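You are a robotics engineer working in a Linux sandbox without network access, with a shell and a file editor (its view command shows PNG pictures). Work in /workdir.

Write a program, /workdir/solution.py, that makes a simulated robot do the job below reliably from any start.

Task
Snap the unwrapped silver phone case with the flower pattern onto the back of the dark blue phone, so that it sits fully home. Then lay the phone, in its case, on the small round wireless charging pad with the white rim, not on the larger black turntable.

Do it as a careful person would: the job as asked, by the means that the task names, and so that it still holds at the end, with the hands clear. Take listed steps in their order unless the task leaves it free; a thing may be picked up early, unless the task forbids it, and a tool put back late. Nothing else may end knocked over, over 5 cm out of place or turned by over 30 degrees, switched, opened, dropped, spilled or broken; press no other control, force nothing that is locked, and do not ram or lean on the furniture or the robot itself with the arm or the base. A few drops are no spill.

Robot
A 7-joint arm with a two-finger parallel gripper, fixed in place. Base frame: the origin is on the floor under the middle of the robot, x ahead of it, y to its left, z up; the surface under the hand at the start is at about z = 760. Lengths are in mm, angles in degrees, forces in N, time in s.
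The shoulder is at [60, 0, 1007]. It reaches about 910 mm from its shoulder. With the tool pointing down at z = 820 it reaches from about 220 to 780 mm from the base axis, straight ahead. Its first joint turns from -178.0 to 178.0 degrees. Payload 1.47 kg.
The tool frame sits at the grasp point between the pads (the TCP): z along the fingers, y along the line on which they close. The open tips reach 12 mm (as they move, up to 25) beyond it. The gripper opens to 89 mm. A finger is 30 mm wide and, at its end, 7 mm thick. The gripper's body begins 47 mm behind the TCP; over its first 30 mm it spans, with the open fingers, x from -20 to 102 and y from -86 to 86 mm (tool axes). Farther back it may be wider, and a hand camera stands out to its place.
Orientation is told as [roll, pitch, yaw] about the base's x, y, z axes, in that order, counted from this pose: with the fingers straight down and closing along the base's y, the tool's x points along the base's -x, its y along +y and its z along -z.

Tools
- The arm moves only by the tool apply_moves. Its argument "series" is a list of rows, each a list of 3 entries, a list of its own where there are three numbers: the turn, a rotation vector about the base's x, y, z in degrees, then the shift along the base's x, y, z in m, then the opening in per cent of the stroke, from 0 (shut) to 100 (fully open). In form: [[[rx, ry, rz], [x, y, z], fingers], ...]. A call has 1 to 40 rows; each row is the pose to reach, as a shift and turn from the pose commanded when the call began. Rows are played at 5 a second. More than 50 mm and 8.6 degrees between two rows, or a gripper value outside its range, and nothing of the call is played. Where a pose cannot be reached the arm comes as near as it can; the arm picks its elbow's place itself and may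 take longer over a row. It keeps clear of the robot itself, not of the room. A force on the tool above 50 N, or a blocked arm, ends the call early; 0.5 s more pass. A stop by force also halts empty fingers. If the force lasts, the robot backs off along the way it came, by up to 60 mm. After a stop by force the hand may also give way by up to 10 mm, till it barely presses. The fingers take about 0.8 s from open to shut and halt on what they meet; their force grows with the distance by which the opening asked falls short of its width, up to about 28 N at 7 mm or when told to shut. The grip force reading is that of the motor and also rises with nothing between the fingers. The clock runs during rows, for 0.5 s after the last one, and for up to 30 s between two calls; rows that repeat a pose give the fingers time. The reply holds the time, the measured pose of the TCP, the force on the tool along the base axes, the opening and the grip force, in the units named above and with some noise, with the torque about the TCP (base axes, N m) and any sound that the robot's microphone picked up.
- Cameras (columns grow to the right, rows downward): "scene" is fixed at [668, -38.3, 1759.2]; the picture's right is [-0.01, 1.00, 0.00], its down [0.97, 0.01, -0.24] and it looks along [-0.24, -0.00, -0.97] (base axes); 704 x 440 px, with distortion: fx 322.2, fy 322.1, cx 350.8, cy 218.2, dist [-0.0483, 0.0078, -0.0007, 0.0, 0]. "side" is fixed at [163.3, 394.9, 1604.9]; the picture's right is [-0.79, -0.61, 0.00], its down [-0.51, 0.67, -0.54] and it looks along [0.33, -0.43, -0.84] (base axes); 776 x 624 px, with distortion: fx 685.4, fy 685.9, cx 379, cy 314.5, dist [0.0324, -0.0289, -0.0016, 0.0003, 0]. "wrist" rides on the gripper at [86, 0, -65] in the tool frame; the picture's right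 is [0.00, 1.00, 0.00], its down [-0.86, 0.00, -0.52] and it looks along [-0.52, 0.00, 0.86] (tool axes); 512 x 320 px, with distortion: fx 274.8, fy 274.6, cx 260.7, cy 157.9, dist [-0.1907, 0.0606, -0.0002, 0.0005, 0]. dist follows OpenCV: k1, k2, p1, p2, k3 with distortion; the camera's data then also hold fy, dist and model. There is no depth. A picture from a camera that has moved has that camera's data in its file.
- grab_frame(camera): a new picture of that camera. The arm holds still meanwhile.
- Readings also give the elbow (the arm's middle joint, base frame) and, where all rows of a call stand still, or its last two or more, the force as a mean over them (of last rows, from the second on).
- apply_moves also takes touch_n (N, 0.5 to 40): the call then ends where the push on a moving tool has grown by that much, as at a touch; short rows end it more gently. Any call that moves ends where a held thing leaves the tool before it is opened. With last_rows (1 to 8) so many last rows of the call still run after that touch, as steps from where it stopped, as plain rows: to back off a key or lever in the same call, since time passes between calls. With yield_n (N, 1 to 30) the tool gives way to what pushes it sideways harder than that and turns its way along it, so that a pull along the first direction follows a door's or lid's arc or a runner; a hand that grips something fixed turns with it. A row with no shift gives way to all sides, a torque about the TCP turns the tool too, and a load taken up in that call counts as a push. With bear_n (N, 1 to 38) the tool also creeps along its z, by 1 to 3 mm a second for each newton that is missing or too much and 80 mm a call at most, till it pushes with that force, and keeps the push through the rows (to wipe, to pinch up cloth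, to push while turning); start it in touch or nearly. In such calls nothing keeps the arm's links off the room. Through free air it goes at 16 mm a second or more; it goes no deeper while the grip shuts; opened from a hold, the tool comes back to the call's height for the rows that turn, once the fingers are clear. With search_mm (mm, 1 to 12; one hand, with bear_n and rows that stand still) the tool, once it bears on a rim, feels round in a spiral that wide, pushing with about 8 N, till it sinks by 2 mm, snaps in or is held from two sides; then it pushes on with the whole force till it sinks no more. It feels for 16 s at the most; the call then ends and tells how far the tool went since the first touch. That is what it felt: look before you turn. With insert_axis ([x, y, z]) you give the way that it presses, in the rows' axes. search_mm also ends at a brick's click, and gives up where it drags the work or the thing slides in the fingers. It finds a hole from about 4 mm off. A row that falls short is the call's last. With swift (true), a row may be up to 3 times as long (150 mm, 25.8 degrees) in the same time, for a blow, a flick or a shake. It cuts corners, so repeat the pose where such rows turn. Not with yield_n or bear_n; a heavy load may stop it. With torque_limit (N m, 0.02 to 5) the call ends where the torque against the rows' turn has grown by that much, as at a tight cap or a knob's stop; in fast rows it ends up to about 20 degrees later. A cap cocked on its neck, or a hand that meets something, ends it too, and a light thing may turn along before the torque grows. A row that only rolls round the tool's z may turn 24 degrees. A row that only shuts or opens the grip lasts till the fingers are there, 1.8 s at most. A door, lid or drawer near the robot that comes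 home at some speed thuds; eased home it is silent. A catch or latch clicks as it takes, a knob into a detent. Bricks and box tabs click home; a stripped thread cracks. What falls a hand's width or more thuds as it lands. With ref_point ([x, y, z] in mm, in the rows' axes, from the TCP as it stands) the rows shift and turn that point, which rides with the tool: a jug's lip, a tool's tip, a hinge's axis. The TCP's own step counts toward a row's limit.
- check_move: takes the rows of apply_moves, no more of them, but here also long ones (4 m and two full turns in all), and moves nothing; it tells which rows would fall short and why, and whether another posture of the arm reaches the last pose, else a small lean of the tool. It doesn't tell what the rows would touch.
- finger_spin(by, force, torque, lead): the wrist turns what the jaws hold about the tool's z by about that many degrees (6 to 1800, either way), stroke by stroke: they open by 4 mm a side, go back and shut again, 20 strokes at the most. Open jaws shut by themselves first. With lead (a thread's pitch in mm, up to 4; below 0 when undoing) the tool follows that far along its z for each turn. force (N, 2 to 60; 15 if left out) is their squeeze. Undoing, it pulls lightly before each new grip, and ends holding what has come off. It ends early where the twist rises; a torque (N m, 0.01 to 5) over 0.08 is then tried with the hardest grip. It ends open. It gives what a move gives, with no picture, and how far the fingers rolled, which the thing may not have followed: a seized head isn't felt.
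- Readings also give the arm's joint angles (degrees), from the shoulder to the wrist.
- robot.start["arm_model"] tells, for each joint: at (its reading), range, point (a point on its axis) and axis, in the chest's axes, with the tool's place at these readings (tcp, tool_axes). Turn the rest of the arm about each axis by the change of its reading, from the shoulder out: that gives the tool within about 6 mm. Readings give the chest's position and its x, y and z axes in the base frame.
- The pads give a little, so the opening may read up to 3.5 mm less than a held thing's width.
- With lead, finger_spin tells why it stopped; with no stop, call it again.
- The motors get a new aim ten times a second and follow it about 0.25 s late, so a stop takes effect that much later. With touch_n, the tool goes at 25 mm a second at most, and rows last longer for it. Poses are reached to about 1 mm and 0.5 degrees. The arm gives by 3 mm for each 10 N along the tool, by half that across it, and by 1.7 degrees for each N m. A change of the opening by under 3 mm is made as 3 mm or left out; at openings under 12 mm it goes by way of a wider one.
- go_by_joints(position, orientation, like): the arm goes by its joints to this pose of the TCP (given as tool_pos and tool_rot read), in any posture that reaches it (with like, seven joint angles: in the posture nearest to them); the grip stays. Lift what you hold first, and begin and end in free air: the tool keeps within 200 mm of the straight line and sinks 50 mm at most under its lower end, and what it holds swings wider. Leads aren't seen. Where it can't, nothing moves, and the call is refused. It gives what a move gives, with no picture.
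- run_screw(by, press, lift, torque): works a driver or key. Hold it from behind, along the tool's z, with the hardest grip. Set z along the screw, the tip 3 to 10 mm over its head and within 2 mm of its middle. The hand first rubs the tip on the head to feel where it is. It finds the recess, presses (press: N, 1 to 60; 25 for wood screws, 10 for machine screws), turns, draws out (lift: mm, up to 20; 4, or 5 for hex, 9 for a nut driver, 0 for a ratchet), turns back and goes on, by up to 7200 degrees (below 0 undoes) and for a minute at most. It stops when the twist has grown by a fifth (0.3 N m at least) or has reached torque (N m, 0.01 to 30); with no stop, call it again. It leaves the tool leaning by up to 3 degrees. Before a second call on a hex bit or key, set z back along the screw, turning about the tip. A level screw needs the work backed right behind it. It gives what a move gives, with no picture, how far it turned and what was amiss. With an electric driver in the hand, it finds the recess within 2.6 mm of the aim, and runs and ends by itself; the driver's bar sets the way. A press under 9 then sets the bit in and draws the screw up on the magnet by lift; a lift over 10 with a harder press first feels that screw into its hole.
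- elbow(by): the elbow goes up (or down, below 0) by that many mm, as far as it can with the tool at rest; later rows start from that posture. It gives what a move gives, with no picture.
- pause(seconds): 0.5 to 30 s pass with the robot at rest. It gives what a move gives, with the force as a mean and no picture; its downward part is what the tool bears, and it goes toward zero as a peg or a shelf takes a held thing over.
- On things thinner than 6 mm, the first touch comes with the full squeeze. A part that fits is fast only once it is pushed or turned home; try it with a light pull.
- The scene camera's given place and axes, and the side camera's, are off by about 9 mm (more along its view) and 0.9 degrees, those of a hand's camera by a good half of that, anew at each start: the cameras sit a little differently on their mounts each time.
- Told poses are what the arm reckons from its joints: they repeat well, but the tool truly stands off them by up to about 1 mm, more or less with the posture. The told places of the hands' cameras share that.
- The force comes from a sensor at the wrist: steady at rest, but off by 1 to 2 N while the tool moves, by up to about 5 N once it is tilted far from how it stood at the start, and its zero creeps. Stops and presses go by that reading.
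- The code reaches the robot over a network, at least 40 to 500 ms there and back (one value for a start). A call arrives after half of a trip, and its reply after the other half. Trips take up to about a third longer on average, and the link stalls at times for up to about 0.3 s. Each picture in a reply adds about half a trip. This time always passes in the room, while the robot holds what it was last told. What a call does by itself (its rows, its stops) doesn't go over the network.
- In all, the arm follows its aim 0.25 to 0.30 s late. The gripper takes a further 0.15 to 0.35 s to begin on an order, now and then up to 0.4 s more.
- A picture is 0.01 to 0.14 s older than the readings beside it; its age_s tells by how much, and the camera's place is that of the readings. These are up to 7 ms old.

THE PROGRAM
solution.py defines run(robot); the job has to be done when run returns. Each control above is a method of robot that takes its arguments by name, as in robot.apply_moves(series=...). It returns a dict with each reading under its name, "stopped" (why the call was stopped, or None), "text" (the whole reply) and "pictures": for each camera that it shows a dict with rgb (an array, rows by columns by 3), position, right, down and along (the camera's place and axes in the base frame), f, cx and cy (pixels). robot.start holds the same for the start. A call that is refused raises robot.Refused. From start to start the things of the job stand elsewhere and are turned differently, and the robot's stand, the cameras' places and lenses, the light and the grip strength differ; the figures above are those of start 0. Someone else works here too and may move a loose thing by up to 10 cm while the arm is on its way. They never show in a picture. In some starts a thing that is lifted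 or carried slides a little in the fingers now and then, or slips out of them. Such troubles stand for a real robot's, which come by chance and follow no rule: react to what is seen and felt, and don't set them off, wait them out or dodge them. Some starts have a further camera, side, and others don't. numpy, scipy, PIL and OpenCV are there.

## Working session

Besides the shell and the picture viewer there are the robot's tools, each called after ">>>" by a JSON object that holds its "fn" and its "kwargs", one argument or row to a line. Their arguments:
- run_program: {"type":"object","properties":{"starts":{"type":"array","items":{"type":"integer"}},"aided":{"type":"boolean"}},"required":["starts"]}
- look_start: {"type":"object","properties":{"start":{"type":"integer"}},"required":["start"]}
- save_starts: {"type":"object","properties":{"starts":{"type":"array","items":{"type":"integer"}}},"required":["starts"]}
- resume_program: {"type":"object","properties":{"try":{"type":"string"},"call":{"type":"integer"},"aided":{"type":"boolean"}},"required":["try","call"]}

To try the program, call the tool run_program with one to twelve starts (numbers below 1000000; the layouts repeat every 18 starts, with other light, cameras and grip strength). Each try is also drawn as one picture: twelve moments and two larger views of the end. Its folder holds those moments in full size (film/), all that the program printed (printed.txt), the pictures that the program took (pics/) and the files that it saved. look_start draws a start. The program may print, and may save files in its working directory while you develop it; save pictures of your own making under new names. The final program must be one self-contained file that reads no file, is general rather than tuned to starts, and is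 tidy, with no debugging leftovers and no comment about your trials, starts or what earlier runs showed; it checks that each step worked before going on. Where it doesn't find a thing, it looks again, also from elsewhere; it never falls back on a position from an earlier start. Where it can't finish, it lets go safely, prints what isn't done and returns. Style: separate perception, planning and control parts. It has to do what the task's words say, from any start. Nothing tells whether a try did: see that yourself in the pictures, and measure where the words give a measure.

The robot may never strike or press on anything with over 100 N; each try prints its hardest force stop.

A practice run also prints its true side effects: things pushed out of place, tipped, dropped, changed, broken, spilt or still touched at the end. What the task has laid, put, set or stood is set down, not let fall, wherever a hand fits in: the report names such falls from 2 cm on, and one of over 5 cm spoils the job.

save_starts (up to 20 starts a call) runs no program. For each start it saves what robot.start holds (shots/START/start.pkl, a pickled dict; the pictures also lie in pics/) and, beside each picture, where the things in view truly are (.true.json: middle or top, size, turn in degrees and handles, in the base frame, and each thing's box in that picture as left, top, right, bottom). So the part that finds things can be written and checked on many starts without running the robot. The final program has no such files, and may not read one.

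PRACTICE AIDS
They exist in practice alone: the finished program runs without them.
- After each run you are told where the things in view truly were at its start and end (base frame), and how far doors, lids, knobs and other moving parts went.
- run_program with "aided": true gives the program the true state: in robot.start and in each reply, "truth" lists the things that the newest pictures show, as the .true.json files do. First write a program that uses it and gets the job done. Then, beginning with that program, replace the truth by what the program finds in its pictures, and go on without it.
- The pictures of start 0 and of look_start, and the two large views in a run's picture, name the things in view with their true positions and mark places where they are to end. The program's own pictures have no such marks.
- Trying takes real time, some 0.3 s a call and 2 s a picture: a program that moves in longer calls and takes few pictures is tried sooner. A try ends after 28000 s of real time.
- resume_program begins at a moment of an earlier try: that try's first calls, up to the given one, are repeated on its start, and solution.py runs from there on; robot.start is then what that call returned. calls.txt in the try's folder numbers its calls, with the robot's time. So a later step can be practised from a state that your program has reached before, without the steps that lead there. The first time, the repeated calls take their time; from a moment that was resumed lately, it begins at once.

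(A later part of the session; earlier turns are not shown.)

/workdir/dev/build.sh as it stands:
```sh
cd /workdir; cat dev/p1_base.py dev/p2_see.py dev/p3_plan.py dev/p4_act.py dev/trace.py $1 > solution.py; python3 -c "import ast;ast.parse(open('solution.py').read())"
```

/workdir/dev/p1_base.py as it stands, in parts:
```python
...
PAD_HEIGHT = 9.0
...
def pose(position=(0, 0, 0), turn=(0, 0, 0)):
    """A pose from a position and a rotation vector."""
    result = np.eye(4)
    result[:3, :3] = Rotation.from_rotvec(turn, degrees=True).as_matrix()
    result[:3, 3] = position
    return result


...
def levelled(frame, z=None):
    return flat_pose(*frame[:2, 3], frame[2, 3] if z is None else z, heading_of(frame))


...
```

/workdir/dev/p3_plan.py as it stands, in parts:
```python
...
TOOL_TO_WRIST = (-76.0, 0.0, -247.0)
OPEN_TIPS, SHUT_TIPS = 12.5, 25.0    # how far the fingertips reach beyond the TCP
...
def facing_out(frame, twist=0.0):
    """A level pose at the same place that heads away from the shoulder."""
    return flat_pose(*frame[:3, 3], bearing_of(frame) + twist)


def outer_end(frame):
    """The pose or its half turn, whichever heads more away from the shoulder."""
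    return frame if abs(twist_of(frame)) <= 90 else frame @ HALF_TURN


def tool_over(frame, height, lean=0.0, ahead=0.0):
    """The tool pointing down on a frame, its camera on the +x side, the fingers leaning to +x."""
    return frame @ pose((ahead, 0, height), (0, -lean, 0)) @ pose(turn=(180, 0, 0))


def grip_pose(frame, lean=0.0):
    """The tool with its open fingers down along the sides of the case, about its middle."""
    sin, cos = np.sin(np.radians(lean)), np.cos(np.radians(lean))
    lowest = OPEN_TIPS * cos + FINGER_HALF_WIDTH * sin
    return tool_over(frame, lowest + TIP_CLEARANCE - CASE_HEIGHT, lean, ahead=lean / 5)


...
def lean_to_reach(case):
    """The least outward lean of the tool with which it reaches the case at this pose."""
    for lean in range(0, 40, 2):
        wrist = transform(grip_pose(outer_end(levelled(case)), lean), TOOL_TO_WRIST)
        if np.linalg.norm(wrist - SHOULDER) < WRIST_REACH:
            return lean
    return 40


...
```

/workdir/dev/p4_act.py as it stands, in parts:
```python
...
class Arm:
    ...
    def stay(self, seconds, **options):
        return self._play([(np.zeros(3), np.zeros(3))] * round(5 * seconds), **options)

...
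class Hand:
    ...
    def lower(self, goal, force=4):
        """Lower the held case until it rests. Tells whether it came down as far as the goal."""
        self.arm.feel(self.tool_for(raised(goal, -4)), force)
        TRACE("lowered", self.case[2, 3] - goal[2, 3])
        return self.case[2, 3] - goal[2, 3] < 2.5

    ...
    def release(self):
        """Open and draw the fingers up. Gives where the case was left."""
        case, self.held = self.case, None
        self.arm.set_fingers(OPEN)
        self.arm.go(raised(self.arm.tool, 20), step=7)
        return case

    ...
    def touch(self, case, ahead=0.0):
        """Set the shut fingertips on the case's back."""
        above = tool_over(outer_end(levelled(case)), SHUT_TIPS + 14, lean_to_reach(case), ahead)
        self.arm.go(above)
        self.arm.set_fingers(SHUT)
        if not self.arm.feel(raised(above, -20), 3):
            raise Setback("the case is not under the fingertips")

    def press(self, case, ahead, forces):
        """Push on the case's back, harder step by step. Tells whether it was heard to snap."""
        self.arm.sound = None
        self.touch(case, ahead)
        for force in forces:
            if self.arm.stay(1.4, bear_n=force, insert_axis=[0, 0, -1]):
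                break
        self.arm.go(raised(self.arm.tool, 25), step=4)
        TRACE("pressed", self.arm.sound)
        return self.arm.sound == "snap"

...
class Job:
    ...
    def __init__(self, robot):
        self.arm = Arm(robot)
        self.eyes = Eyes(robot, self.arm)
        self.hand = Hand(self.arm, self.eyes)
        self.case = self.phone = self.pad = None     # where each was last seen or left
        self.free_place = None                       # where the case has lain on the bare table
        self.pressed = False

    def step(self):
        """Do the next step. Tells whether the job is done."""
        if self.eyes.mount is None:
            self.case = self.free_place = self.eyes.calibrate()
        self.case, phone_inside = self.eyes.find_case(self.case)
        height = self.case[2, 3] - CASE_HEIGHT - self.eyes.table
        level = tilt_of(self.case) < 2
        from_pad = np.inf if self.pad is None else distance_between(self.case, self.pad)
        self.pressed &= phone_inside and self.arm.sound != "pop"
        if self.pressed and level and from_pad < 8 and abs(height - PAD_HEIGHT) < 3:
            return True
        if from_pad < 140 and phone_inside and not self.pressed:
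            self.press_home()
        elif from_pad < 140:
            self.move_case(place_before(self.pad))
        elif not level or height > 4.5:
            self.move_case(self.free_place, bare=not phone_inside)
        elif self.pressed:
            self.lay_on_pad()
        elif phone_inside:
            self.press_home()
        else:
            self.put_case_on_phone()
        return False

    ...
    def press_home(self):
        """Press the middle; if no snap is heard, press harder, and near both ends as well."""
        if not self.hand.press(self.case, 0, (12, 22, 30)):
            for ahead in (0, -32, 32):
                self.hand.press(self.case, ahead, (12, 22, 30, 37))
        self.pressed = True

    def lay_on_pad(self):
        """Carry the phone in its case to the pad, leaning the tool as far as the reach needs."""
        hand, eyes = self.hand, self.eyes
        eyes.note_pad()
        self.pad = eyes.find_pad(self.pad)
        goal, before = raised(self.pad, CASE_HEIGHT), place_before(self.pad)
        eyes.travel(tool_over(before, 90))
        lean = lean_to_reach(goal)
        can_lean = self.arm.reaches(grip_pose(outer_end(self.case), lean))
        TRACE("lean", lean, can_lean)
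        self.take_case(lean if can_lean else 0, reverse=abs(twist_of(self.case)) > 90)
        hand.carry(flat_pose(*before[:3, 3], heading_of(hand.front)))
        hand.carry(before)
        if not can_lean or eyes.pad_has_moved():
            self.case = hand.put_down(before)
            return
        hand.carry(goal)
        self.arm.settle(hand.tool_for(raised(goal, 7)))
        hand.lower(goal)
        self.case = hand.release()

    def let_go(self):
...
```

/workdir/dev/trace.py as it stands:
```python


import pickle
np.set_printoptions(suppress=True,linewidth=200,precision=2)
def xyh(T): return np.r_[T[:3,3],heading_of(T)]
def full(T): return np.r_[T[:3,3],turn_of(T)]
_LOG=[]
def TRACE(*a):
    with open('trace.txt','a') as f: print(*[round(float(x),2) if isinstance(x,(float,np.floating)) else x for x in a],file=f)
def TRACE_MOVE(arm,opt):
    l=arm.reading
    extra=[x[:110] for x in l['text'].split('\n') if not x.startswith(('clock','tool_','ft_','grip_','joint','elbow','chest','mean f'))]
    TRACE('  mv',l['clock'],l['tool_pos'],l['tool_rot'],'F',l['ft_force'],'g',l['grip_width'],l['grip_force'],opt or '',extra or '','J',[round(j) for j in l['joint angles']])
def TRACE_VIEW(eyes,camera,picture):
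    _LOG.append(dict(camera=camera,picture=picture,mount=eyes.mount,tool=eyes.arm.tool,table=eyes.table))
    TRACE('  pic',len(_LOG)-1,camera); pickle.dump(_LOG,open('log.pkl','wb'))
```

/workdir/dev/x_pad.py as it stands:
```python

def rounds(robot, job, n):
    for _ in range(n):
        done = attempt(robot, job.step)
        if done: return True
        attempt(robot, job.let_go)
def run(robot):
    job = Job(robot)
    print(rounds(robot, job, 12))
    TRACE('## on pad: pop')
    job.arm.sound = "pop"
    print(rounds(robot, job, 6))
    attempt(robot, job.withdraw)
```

```bash
cd /workdir && d=$(ls runs | tail -1); grep '^mount\|^case\|bear_n\|^pressed\|^##' runs/$d/trace.txt | sed "s/ J \[.*//; s/'insert_axis.*\]}//" | cut -c1-150
```

```text
mount [ 1.03 -4.16  4.28 -0.16 -0.32 -0.21] [420.    50.28 771.26  -0.26] 0.36
case [420.23  50.08 771.49   0.09  -0.01  -0.29]
case [619.62  64.83 772.05  -0.02  -0.08 118.31]
  mv 80.1 [621.3, 64.3, 796.6] [-0.3, 0.0, 118.5] F [-2.7, -0.4, 11.1] g 0.0 22.0 {'bear_n': 12,  
  mv 82.4 [622.4, 64.4, 795.4] [-0.4, 0.1, 118.4] F [-6.2, -0.2, 21.3] g 0.0 22.2 {'bear_n': 22,  ['heard: snap']
  mv 84.6 [622.6, 64.4, 795.3] [-0.4, 0.1, 118.4] F [-11.0, -0.2, 30.3] g 0.0 21.6 {'bear_n': 30,  
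pressed snap
case [620.74  64.6  771.09  -0.04  -0.07 118.33]
case [ 850.73   79.77  779.96    0.3     0.26 -174.12]
## on pad: pop
case [ 850.78   79.77  780.1     0.26    0.31 -174.14]
  mv 156.1 [852.2, 79.8, 808.4] [-0.1, 24.6, -174.3] F [-5.8, 0.0, 11.8] g 0.0 22.0 {'bear_n': 12,  
  mv 158.3 [853.5, 80.0, 808.2] [-0.1, 25.2, -174.3] F [-8.9, 0.0, 21.4] g 0.0 22.0 {'bear_n': 22,  
  mv 160.5 [855.5, 80.3, 808.0] [-0.1, 25.5, -174.3] F [-12.5, -0.5, 30.0] g 0.0 21.8 {'bear_n': 30,  
pressed None
  mv 167.4 [849.2, 79.8, 808.2] [0.1, 23.8, -174.0] F [-4.8, 0.7, 12.2] g 0.0 22.0 {'bear_n': 12,  
  mv 169.7 [850.7, 79.7, 807.9] [0.1, 24.2, -174.0] F [-9.3, 0.1, 21.3] g 0.0 22.4 {'bear_n': 22,  
  mv 171.9 [852.3, 80.0, 807.9] [0.2, 24.8, -174.0] F [-11.2, -0.5, 29.3] g 0.0 22.9 {'bear_n': 30,  
  mv 174.6 [856.3, 80.3, 808.8] [0.2, 25.6, -174.0] F [-2.0, 0.9, 2.5] g 0.0 21.9 {'bear_n': 37,  ['stops so far: 1', 'stopped in row 7: the arm was b
pressed None
  mv 182.2 [821.4, 77.3, 806.5] [0.3, 24.4, -173.9] F [-4.0, 0.6, 11.9] g 0.0 22.1 {'bear_n': 12,  ['stops so far: 1']
  mv 184.4 [823.5, 77.3, 806.4] [0.2, 25.0, -173.9] F [-5.9, 0.6, 20.7] g 0.0 21.8 {'bear_n': 22,  ['stops so far: 1']
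  mv 186.6 [825.5, 77.6, 806.3] [0.3, 25.5, -173.9] F [-9.5, 0.7, 32.3] g 0.0 22.2 {'bear_n': 30,  ['stops so far: 1']
  mv 189.4 [827.1, 78.0, 806.8] [0.3, 25.7, -173.9] F [-2.6, 0.6, 2.2] g 0.0 22.6 {'bear_n': 37,  ['stops so far: 2', 'stopped in row 7: the arm was b
pressed None
case [ 872.69   82.11  780.23   -0.27    0.08 -173.53]
  mv 213.1 [875.2, 83.1, 808.5] [0.1, 32.9, -173.3] F [-3.8, 0.4, 11.3] g 0.0 22.3 {'bear_n': 12,  ['stops so far: 2']
  mv 215.2 [877.4, 83.1, 808.4] [0.1, 33.6, -173.2] F [-6.7, -0.3, 21.4] g 0.0 22.7 {'bear_n': 22,  ['stops so far: 2']
  mv 218.0 [880.2, 83.6, 808.8] [0.1, 34.3, -173.2] F [-1.6, 0.8, 2.2] g 0.0 22.1 {'bear_n': 30,  ['stops so far: 3', 'stopped in row 7: the arm was b
pressed None
  mv 225.2 [874.7, 82.3, 808.6] [0.0, 32.8, -173.3] F [-3.7, 0.7, 11.2] g 0.0 22.0 {'bear_n': 12,  ['stops so far: 3']
  mv 227.4 [877.2, 82.4, 808.3] [0.0, 33.5, -173.2] F [-6.7, 0.0, 21.1] g 0.0 22.2 {'bear_n': 22,  ['stops so far: 3']
  mv 230.1 [880.2, 82.6, 809.0] [0.0, 34.2, -173.2] F [-1.0, 0.4, 1.5] g 0.0 22.0 {'bear_n': 30,  ['stops so far: 4', 'stopped in row 7: the arm was b
pressed None
  mv 237.8 [842.8, 78.8, 808.4] [-0.4, 32.7, -173.4] F [-4.2, 1.1, 11.1] g 0.0 21.9 {'bear_n': 12,  ['stops so far: 4']
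  mv 240.0 [845.0, 78.6, 808.0] [-0.1, 33.3, -173.3] F [-6.1, 0.3, 20.9] g 0.0 21.9 {'bear_n': 22,  ['stops so far: 4']
  mv 242.2 [846.8, 79.0, 808.0] [-0.1, 33.9, -173.2] F [-9.0, -0.5, 29.7] g 0.0 21.9 {'bear_n': 30,  ['stops so far: 4']
  mv 244.9 [848.9, 79.1, 808.8] [-0.1, 34.4, -173.2] F [-1.6, 0.6, 2.4] g 0.0 22.0 {'bear_n': 37,  ['stops so far: 5', 'stopped in row 7: the arm was 
pressed None
case [ 893.61   84.38  780.1    -0.27    0.56 -172.39]
  mv 270.6 [894.8, 84.3, 807.9] [-0.1, 41.1, -172.6] F [-4.3, 0.9, 11.8] g 0.0 21.7 {'bear_n': 12,  ['stops so far: 5']
  mv 272.8 [897.9, 84.7, 807.7] [0.0, 41.7, -172.6] F [-7.7, 0.2, 21.2] g 0.0 22.0 {'bear_n': 22,  ['stops so far: 5']
  mv 275.5 [900.4, 84.8, 808.4] [0.0, 42.5, -172.6] F [-1.3, 1.0, 1.4] g 0.0 21.6 {'bear_n': 30,  ['stops so far: 6', 'stopped in row 7: the arm was b
pressed None
  mv 283.0 [895.5, 84.7, 808.0] [0.0, 40.8, -172.2] F [-4.2, 0.8, 11.4] g 0.0 22.0 {'bear_n': 12,  ['stops so far: 6']
  mv 285.3 [898.3, 84.9, 807.7] [0.1, 41.6, -172.2] F [-7.1, 0.3, 20.9] g 0.0 22.2 {'bear_n': 22,  ['stops so far: 6']
  mv 288.0 [900.9, 85.2, 808.4] [0.1, 42.4, -172.2] F [-1.7, 0.6, 1.5] g 0.0 22.2 {'bear_n': 30,  ['stops so far: 7', 'stopped in row 7: the arm was b
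pressed None
  mv 295.9 [864.1, 80.6, 808.0] [0.1, 40.8, -172.2] F [-4.6, 0.1, 11.4] g 0.0 21.8 {'bear_n': 12,  ['stops so far: 7']
  mv 298.1 [865.8, 80.3, 807.6] [0.1, 41.6, -172.1] F [-6.8, -0.2, 21.3] g 0.0 21.9 {'bear_n': 22,  ['stops so far: 7']
  mv 300.8 [869.3, 80.4, 808.4] [0.2, 42.4, -172.0] F [-1.4, 0.6, 1.2] g 0.0 22.4 {'bear_n': 30,  ['stops so far: 8', 'stopped in row 7: the arm was b
pressed None
case [ 900.87   87.59  779.97   -0.11    0.91 -166.38]
  mv 324.2 [902.9, 88.2, 808.0] [0.2, 41.0, -166.5] F [-4.5, 0.3, 11.6] g 0.0 21.9 {'bear_n': 12,  ['stops so far: 8']
  mv 326.6 [905.6, 88.1, 807.5] [0.3, 41.9, -166.5] F [-7.1, 0.7, 21.2] g 0.0 21.9 {'bear_n': 22,  ['stops so far: 8']
  mv 329.3 [909.2, 88.2, 808.2] [0.4, 42.7, -166.4] F [-1.6, 0.8, 1.6] g 0.0 21.8 {'bear_n': 30,  ['stops so far: 9', 'stopped in row 7: the arm was b
pressed None
  mv 336.8 [902.8, 88.2, 807.9] [0.3, 40.7, -166.5] F [-4.8, 1.0, 12.1] g 0.0 22.3 {'bear_n': 12,  ['stops so far: 9']
  mv 339.1 [905.5, 88.0, 807.6] [0.4, 41.6, -166.4] F [-6.4, 0.6, 21.0] g 0.0 22.5 {'bear_n': 22,  ['stops so far: 9']
  mv 341.8 [908.8, 88.2, 808.1] [0.5, 42.3, -166.4] F [-1.7, 1.2, 1.6] g 0.0 22.2 {'bear_n': 30,  ['stops so far: 10', 'stopped in row 7: the arm was 
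pressed None
  mv 350.2 [871.9, 79.6, 808.0] [0.2, 40.9, -166.2] F [-5.2, 0.2, 11.8] g 0.0 21.9 {'bear_n': 12,  ['stops so far: 10']
  mv 352.4 [874.4, 79.9, 807.8] [0.3, 41.7, -166.2] F [-7.5, 0.4, 21.2] g 0.0 21.6 {'bear_n': 22,  ['stops so far: 10']
  mv 355.1 [876.5, 79.8, 808.5] [0.4, 42.4, -166.1] F [-0.9, 0.8, 0.7] g 0.0 22.2 {'bear_n': 30,  ['stops so far: 11', 'stopped in row 7: the arm was 
pressed None
case [ 915.37   90.46  780.05   -0.03    1.01 -158.83]
  mv 376.2 [915.5, 89.3, 807.8] [0.2, 40.9, -158.9] F [-3.0, 1.4, 9.3] g 0.0 22.4 {'bear_n': 12,  ['out of reach, approached as far as the arm can: ro
  mv 377.4 [916.4, 89.0, 807.8] [0.3, 41.4, -158.9] F [-3.9, 2.0, 15.5] g 0.0 22.7 {'bear_n': 22,  ['out of reach, approached as far as the arm can: r
  mv 378.8 [917.7, 88.6, 807.6] [0.5, 42.2, -158.9] F [-6.2, 2.0, 24.0] g 0.0 21.7 {'bear_n': 30,  ['out of reach, approached as far as the arm can: r
pressed None
  mv 385.9 [914.5, 90.2, 807.6] [0.0, 40.5, -159.0] F [-3.6, 1.4, 11.7] g 0.0 22.2 {'bear_n': 12,  ['stops so far: 11']
  mv 387.3 [915.4, 90.0, 807.5] [-0.1, 41.0, -159.1] F [-4.2, 2.7, 17.6] g 0.0 21.6 {'bear_n': 22,  ['out of reach, approached as far as the arm can: 
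  mv 388.6 [916.5, 89.4, 807.2] [0.1, 41.6, -159.1] F [-7.2, 2.9, 24.0] g 0.0 21.8 {'bear_n': 30,  ['out of reach, approached as far as the arm can: r
  mv 390.3 [918.4, 88.8, 808.0] [0.0, 42.2, -159.2] F [-1.0, 0.8, 1.5] g 0.0 21.7 {'bear_n': 37,  ['out of reach, approached as far as the arm can: ro
pressed None
  mv 398.4 [887.5, 78.5, 808.0] [0.3, 40.7, -158.4] F [-3.9, 0.3, 11.0] g 0.0 22.2 {'bear_n': 12,  ['stops so far: 12']
  mv 400.6 [889.6, 78.3, 807.8] [0.4, 41.5, -158.4] F [-7.5, 1.1, 21.0] g 0.0 22.2 {'bear_n': 22,  ['stops so far: 12']
  mv 403.4 [892.3, 78.2, 808.6] [0.5, 42.1, -158.4] F [-2.4, 0.6, 2.8] g 0.0 21.9 {'bear_n': 30,  ['stops so far: 13', 'stopped in row 7: the arm was 
pressed None
case [ 926.18   89.29  780.      0.26    0.88 -158.55]
```

```bash
cd /workdir && grep -h "heard: snap" runs/*/trace.txt | grep -o "bear_n': [0-9]*" | sort | uniq -c; python3 - <<'EOF'
p='dev/p3_plan.py'; s=open(p).read()
def rep(a,b):
    global s
    assert s.count(a)==1,(a,s.count(a))
    s=s.replace(a,b)
rep("grip_pose(outer_end(levelled(case)), lean), TOOL_TO_WRIST)","grip_pose(facing_out(case), lean), TOOL_TO_WRIST)")
rep('''    """The least outward lean of the tool with which it reaches the case at this pose."""''','''    """The least outward lean of the tool with which it reaches the case at this place."""''')
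open(p,'w').write(s)
p='dev/p4_act.py'; s=open(p).read()
rep('''        above = tool_over(outer_end(levelled(case)), SHUT_TIPS + 14, lean_to_reach(case), ahead)
''','''        spot = facing_out(case @ pose((ahead, 0, 0)))
        above = tool_over(spot, SHUT_TIPS + 14, lean_to_reach(spot))
''')
rep('''        """Push on the case's back, harder step by step. Tells whether it was heard to snap."""''','''        """Push on the case's back, harder step by step until it snaps. Tells whether it did."""''')
rep('''            if self.arm.stay(1.4, bear_n=force, insert_axis=[0, 0, -1]):
''','''            stopped = self.arm.stay(1.4, bear_n=force, insert_axis=[0, 0, -1])
            if stopped or self.arm.sound == "snap":
''')
rep('''        self.pressed = False

    def step''','''        self.pressed = False                         # the case is pressed on
        self.laid = False                            # the last step set it down on the pad

    def step''')
rep('''        if self.pressed and level and from_pad < 8 and abs(height - PAD_HEIGHT) < 3:
            return True
''','''        if self.laid and self.pressed and level and from_pad < 8 and abs(height - PAD_HEIGHT) < 3:
            return True
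        self.laid = False
''')
rep('''        """Press the middle; if no snap is heard, press harder, and near both ends as well."""
        if not self.hand.press(self.case, 0, (12, 22, 30)):
            for ahead in (0, -32, 32):
                self.hand.press(self.case, ahead, (12, 22, 30, 37))
''','''        """Press the middle; if no snap is heard, press harder, and near both ends as well.

        A leaning tool would shove the phone along, so it presses only once.
        """
        if not self.hand.press(self.case, 0, (12, 22, 30)) and not lean_to_reach(self.case):
            for ahead in (0, -32, 32):
                self.hand.press(self.case, ahead, (12, 22, 30, 37))
''')
rep('''        hand.lower(goal)
        self.case = hand.release()
''','''        hand.lower(goal)
        self.case, self.laid = hand.release(), True
''')
open(p,'w').write(s)
EOF
sh dev/build.sh dev/x_pad.py
```

```text
     30 bear_n': 22
      9 bear_n': 30
      1 bear_n': 33
```

>>> {"fn": "run_program", "kwargs": {
  "starts": [200]
}}

```text
start 200: the program ran to its end; ended at 231 s after 147 calls; force stops 0; side effects: none; picture: runs/026_start200/film.png
truly, at the start (base frame, mm): phone middle [620.0, 64.0, 765.0], turned 29.0 degrees; charging pad top [850.0, 80.0, 769.0], turned -90.0 degrees; silver flower phone case middle [420.0, 50.0, 766.0], turned -90.0 degrees; microfibre cloth middle [594.0, -152.0, 761.0], its own corners [[518.0, -86.0, 761.0], [529.0, -224.0, 761.0], [666.0, -217.0, 761.0], [655.0, -80.0, 761.0]], 100% lying open; spray pump middle [575.0, -335.0, 891.0], slid to -0.0 (shut 0.0, open 6.0); turntable power key middle [732.0, -95.0, 776.0], slid to -0.0 (shut 0.0, open 2.0); screen cleaner spray middle [575.0, -335.0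, 819.0], turned -90.0 degrees; printer 7 key middle [716.0, -258.0, 813.0], slid to -0.0 (shut 0.0, open 2.0); printer 4 key middle [741.0, -258.0, 813.0], slid to -0.0 (shut 0.0, open 2.0); printer 8 key middle [716.0, -286.0, 813.0], slid to -0.0 (shut 0.0, open 2.0); turntable platter middle [810.0, -95.0, 796.0], turned to -0.0 degrees (shut 0.0, open 360.0); printer 5 key middle [741.0, -286.0, 813.0], slid to -0.0 (shut 0.0, open 2.0); printer 1 key middle [766.0, -258.0, 813.0], slid to -0.0 (shut 0.0, open 2.0); printer 9 key middle [716.0, -314.0, 813.0], slid to -0.0 (shut 0.0, open 2.0); display turntable middle [810.0, -95.0, 775.0], turned -90.0 degrees; printer 2 key middle [766.0, -286.0, 813.0], slid to -0.0 (shut 0.0, open 2.0)
truly, at the end (base frame, mm): phone middle [853.0, 81.0, 774.0], turned 96.0 degrees; charging pad top [852.0, 81.0, 769.0], turned -90.0 degrees; silver flower phone case middle [853.0, 81.0, 775.0], turned 96.0 degrees; wireless charging pad middle [852.0, 81.0, 764.0], turned -90.0 degrees; turntable platter middle [810.0, -95.0, 796.0], turned to -0.0 degrees (shut 0.0, open 360.0); wireless charging pad plug middle [1004.0, 80.0, 880.0], turned -90.0 degrees; wireless charging pad cord middle [967.0, 83.0, 786.0]; display turntable middle [810.0, -95.0, 775.0], turned -90.0 degrees; turntable power key middle [732.0, -95.0, 776.0], slid to -0.0 (shut 0.0, open 2.0); display turntable plug middle [1004.0, -95.0, 880.0], turned -90.0 degrees; display turntable cord middle [961.0, -92.0, 785.0]; microfibre cloth middle [594.0, -152.0, 761.0], its own corners [[518.0, -86.0, 761.0], [529.0, -224.0, 761.0], [666.0, -217.0, 761.0], [655.0, -80.0, 761.0]], 100% lying open; clear argyle phone case middle [925.0, 359.0, 766.0],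 turned -88.0 degrees; empty case bag middle [919.0, 357.0, 760.0]; printer 1 key middle [766.0, -258.0, 813.0], slid to -0.0 (shut 0.0, open 2.0); printer 4 key middle [741.0, -258.0, 813.0], slid to -0.0 (shut 0.0, open 2.0)
truly, parts that move: spray pump slides from 0 (shut) to 6 (open) mm: -0 at the start, -0 to -0 on the way, -0 at the end; turntable power key slides from 0 (shut) to 2 (open) mm: -0 at the start, -0 to -0 on the way, -0 at the end; printer 7 key slides from 0 (shut) to 2 (open) mm: -0 at the start, -0 to -0 on the way, -0 at the end; printer 4 key slides from 0 (shut) to 2 (open) mm: -0 at the start, -0 to -0 on the way, -0 at the end; printer 8 key slides from 0 (shut) to 2 (open) mm: -0 at the start, -0 to -0 on the way, -0 at the end; turntable platter turns from 0 (shut) to 360 (open) degrees: -0 at the start, -0 to -0 on the way, -0 at the end; printer 5 key slides from 0 (shut) to 2 (open) mm: -0 at the start, -0 to -0 on the way, -0 at the end; printer 1 key slides from 0 (shut) to 2 (open) mm: -0 at the start, -0 to -0 on the way, -0 at the end
True
True
```

```bash
cd /workdir && d=$(ls runs | tail -1); grep '^mount\|^case\|bear_n\|^pressed\|^##\|^pad\|^lowered' runs/$d/trace.txt | sed "s/ J \[.*//; s/'insert_axis.*\]}//" | cut -c1-130 | head -40
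```

```text
mount [ 1.02 -4.14  4.23 -0.16 -0.32 -0.23] [420.03  50.27 771.29  -0.23] 0.41
case [420.28  50.12 771.54   0.09  -0.01  -0.27]
lowered 1.47
case [620.85  64.51 772.24  -0.05  -0.05 118.62]
  mv 76.8 [622.6, 65.2, 796.3] [0.1, 0.4, -173.5] F [-2.8, -0.6, 12.2] g 0.0 21.8 {'bear_n': 12,  
  mv 79.0 [623.8, 65.3, 796.1] [-0.1, 0.4, -173.5] F [-5.1, 0.1, 20.4] g 0.0 21.7 {'bear_n': 22,  
  mv 81.2 [623.8, 65.4, 795.3] [-0.2, 0.3, -173.4] F [-9.7, 0.1, 29.9] g 0.0 21.9 {'bear_n': 30,  ['heard: snap']
pressed snap
case [622.91  64.28 771.14  -0.02  -0.04 118.65]
pad 0.4 [849.88  80.35 768.79   0.  ]
lowered -0.64
case [ 850.82   80.03  780.3     0.26    0.21 -174.14]
## on pad: pop
case [ 850.74   80.36  780.19    0.21    0.24 -174.12]
  mv 148.8 [852.5, 80.8, 808.3] [0.0, 24.6, -174.2] F [-5.5, -0.2, 11.7] g 0.0 21.9 {'bear_n': 12,  
  mv 151.2 [854.1, 81.0, 808.1] [0.0, 25.1, -174.2] F [-9.3, 0.0, 21.9] g 0.0 22.3 {'bear_n': 22,  
  mv 153.4 [855.9, 81.2, 807.9] [0.0, 25.5, -174.2] F [-12.7, -0.7, 30.2] g 0.0 21.8 {'bear_n': 30,  
pressed None
case [ 855.11   80.81  780.29    0.11    0.22 -174.13]
lowered -0.3
case [ 621.11   57.23  771.16    0.11    0.15 -173.99]
pad 0.39 [852.1   81.19 768.79   0.  ]
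lowered -1.02
case [ 852.24   81.98  780.26    0.13    0.29 -174.13]
```

```bash
cd /workdir && for r in runs/024_*; do echo $r $(grep -m1 '^phone' $r/trace.txt | cut -c1-45) $(grep -m1 '^pad' $r/trace.txt | cut -c1-26); done; sh dev/build.sh
```

```text
runs/024_start200 phone 0.79 [619.97 64.71 768.63 119.1 ] 0.88 pad 0.4 [849.89 80.82 768
runs/024_start201 phone 0.79 [ 266.18 350.99 768.6 -118.28] pad 0.4 [800.24 80. 768
runs/024_start202 phone 0.64 [616.77 224.15 768.19 150.52] 0.98 pad 0.38 [799.64 30.97 76
runs/024_start203 phone 0.59 [324.32 190.96 768.94 -95.7 ] 1.0 pad 0.4 [850.29 79.43 768
runs/024_start204 phone 0.63 [285.53 309.07 771.92 148.97] 1.0 pad 0.4 [799.72 75.47 771
runs/024_start205 phone 0.69 [347.54 280.16 768.67 12.49] 1.0 pad 0.4 [799.44 77.25 768
runs/024_start206 phone 0.4 [535.34 96.08 768.8 -9.53] 1.0 T pad 0.4 [799.52 130.43 768
runs/024_start207 phone 0.65 [378.73 342.87 768.5 153.16] 1.0 pad 0.4 [799.86 130.04 768
runs/024_start208 phone 0.71 [436.46 327.45 769.22 146.82] 1.0 pad 0.4 [799.24 79.96 769
runs/024_start209 phone 0.82 [249.42 246.37 768.45 -82.04] 1.0 pad 0.4 [800.42 30.05 768
runs/024_start210 phone 0.72 [506.73 261.1 768.27 139.28] 1.0 pad 0.4 [799.9 79.54 768
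runs/024_start211 phone 0.85 [310.87 399.93 768.62 -73.92] 1.0 pad 0.4 [800.38 80.07 768
```

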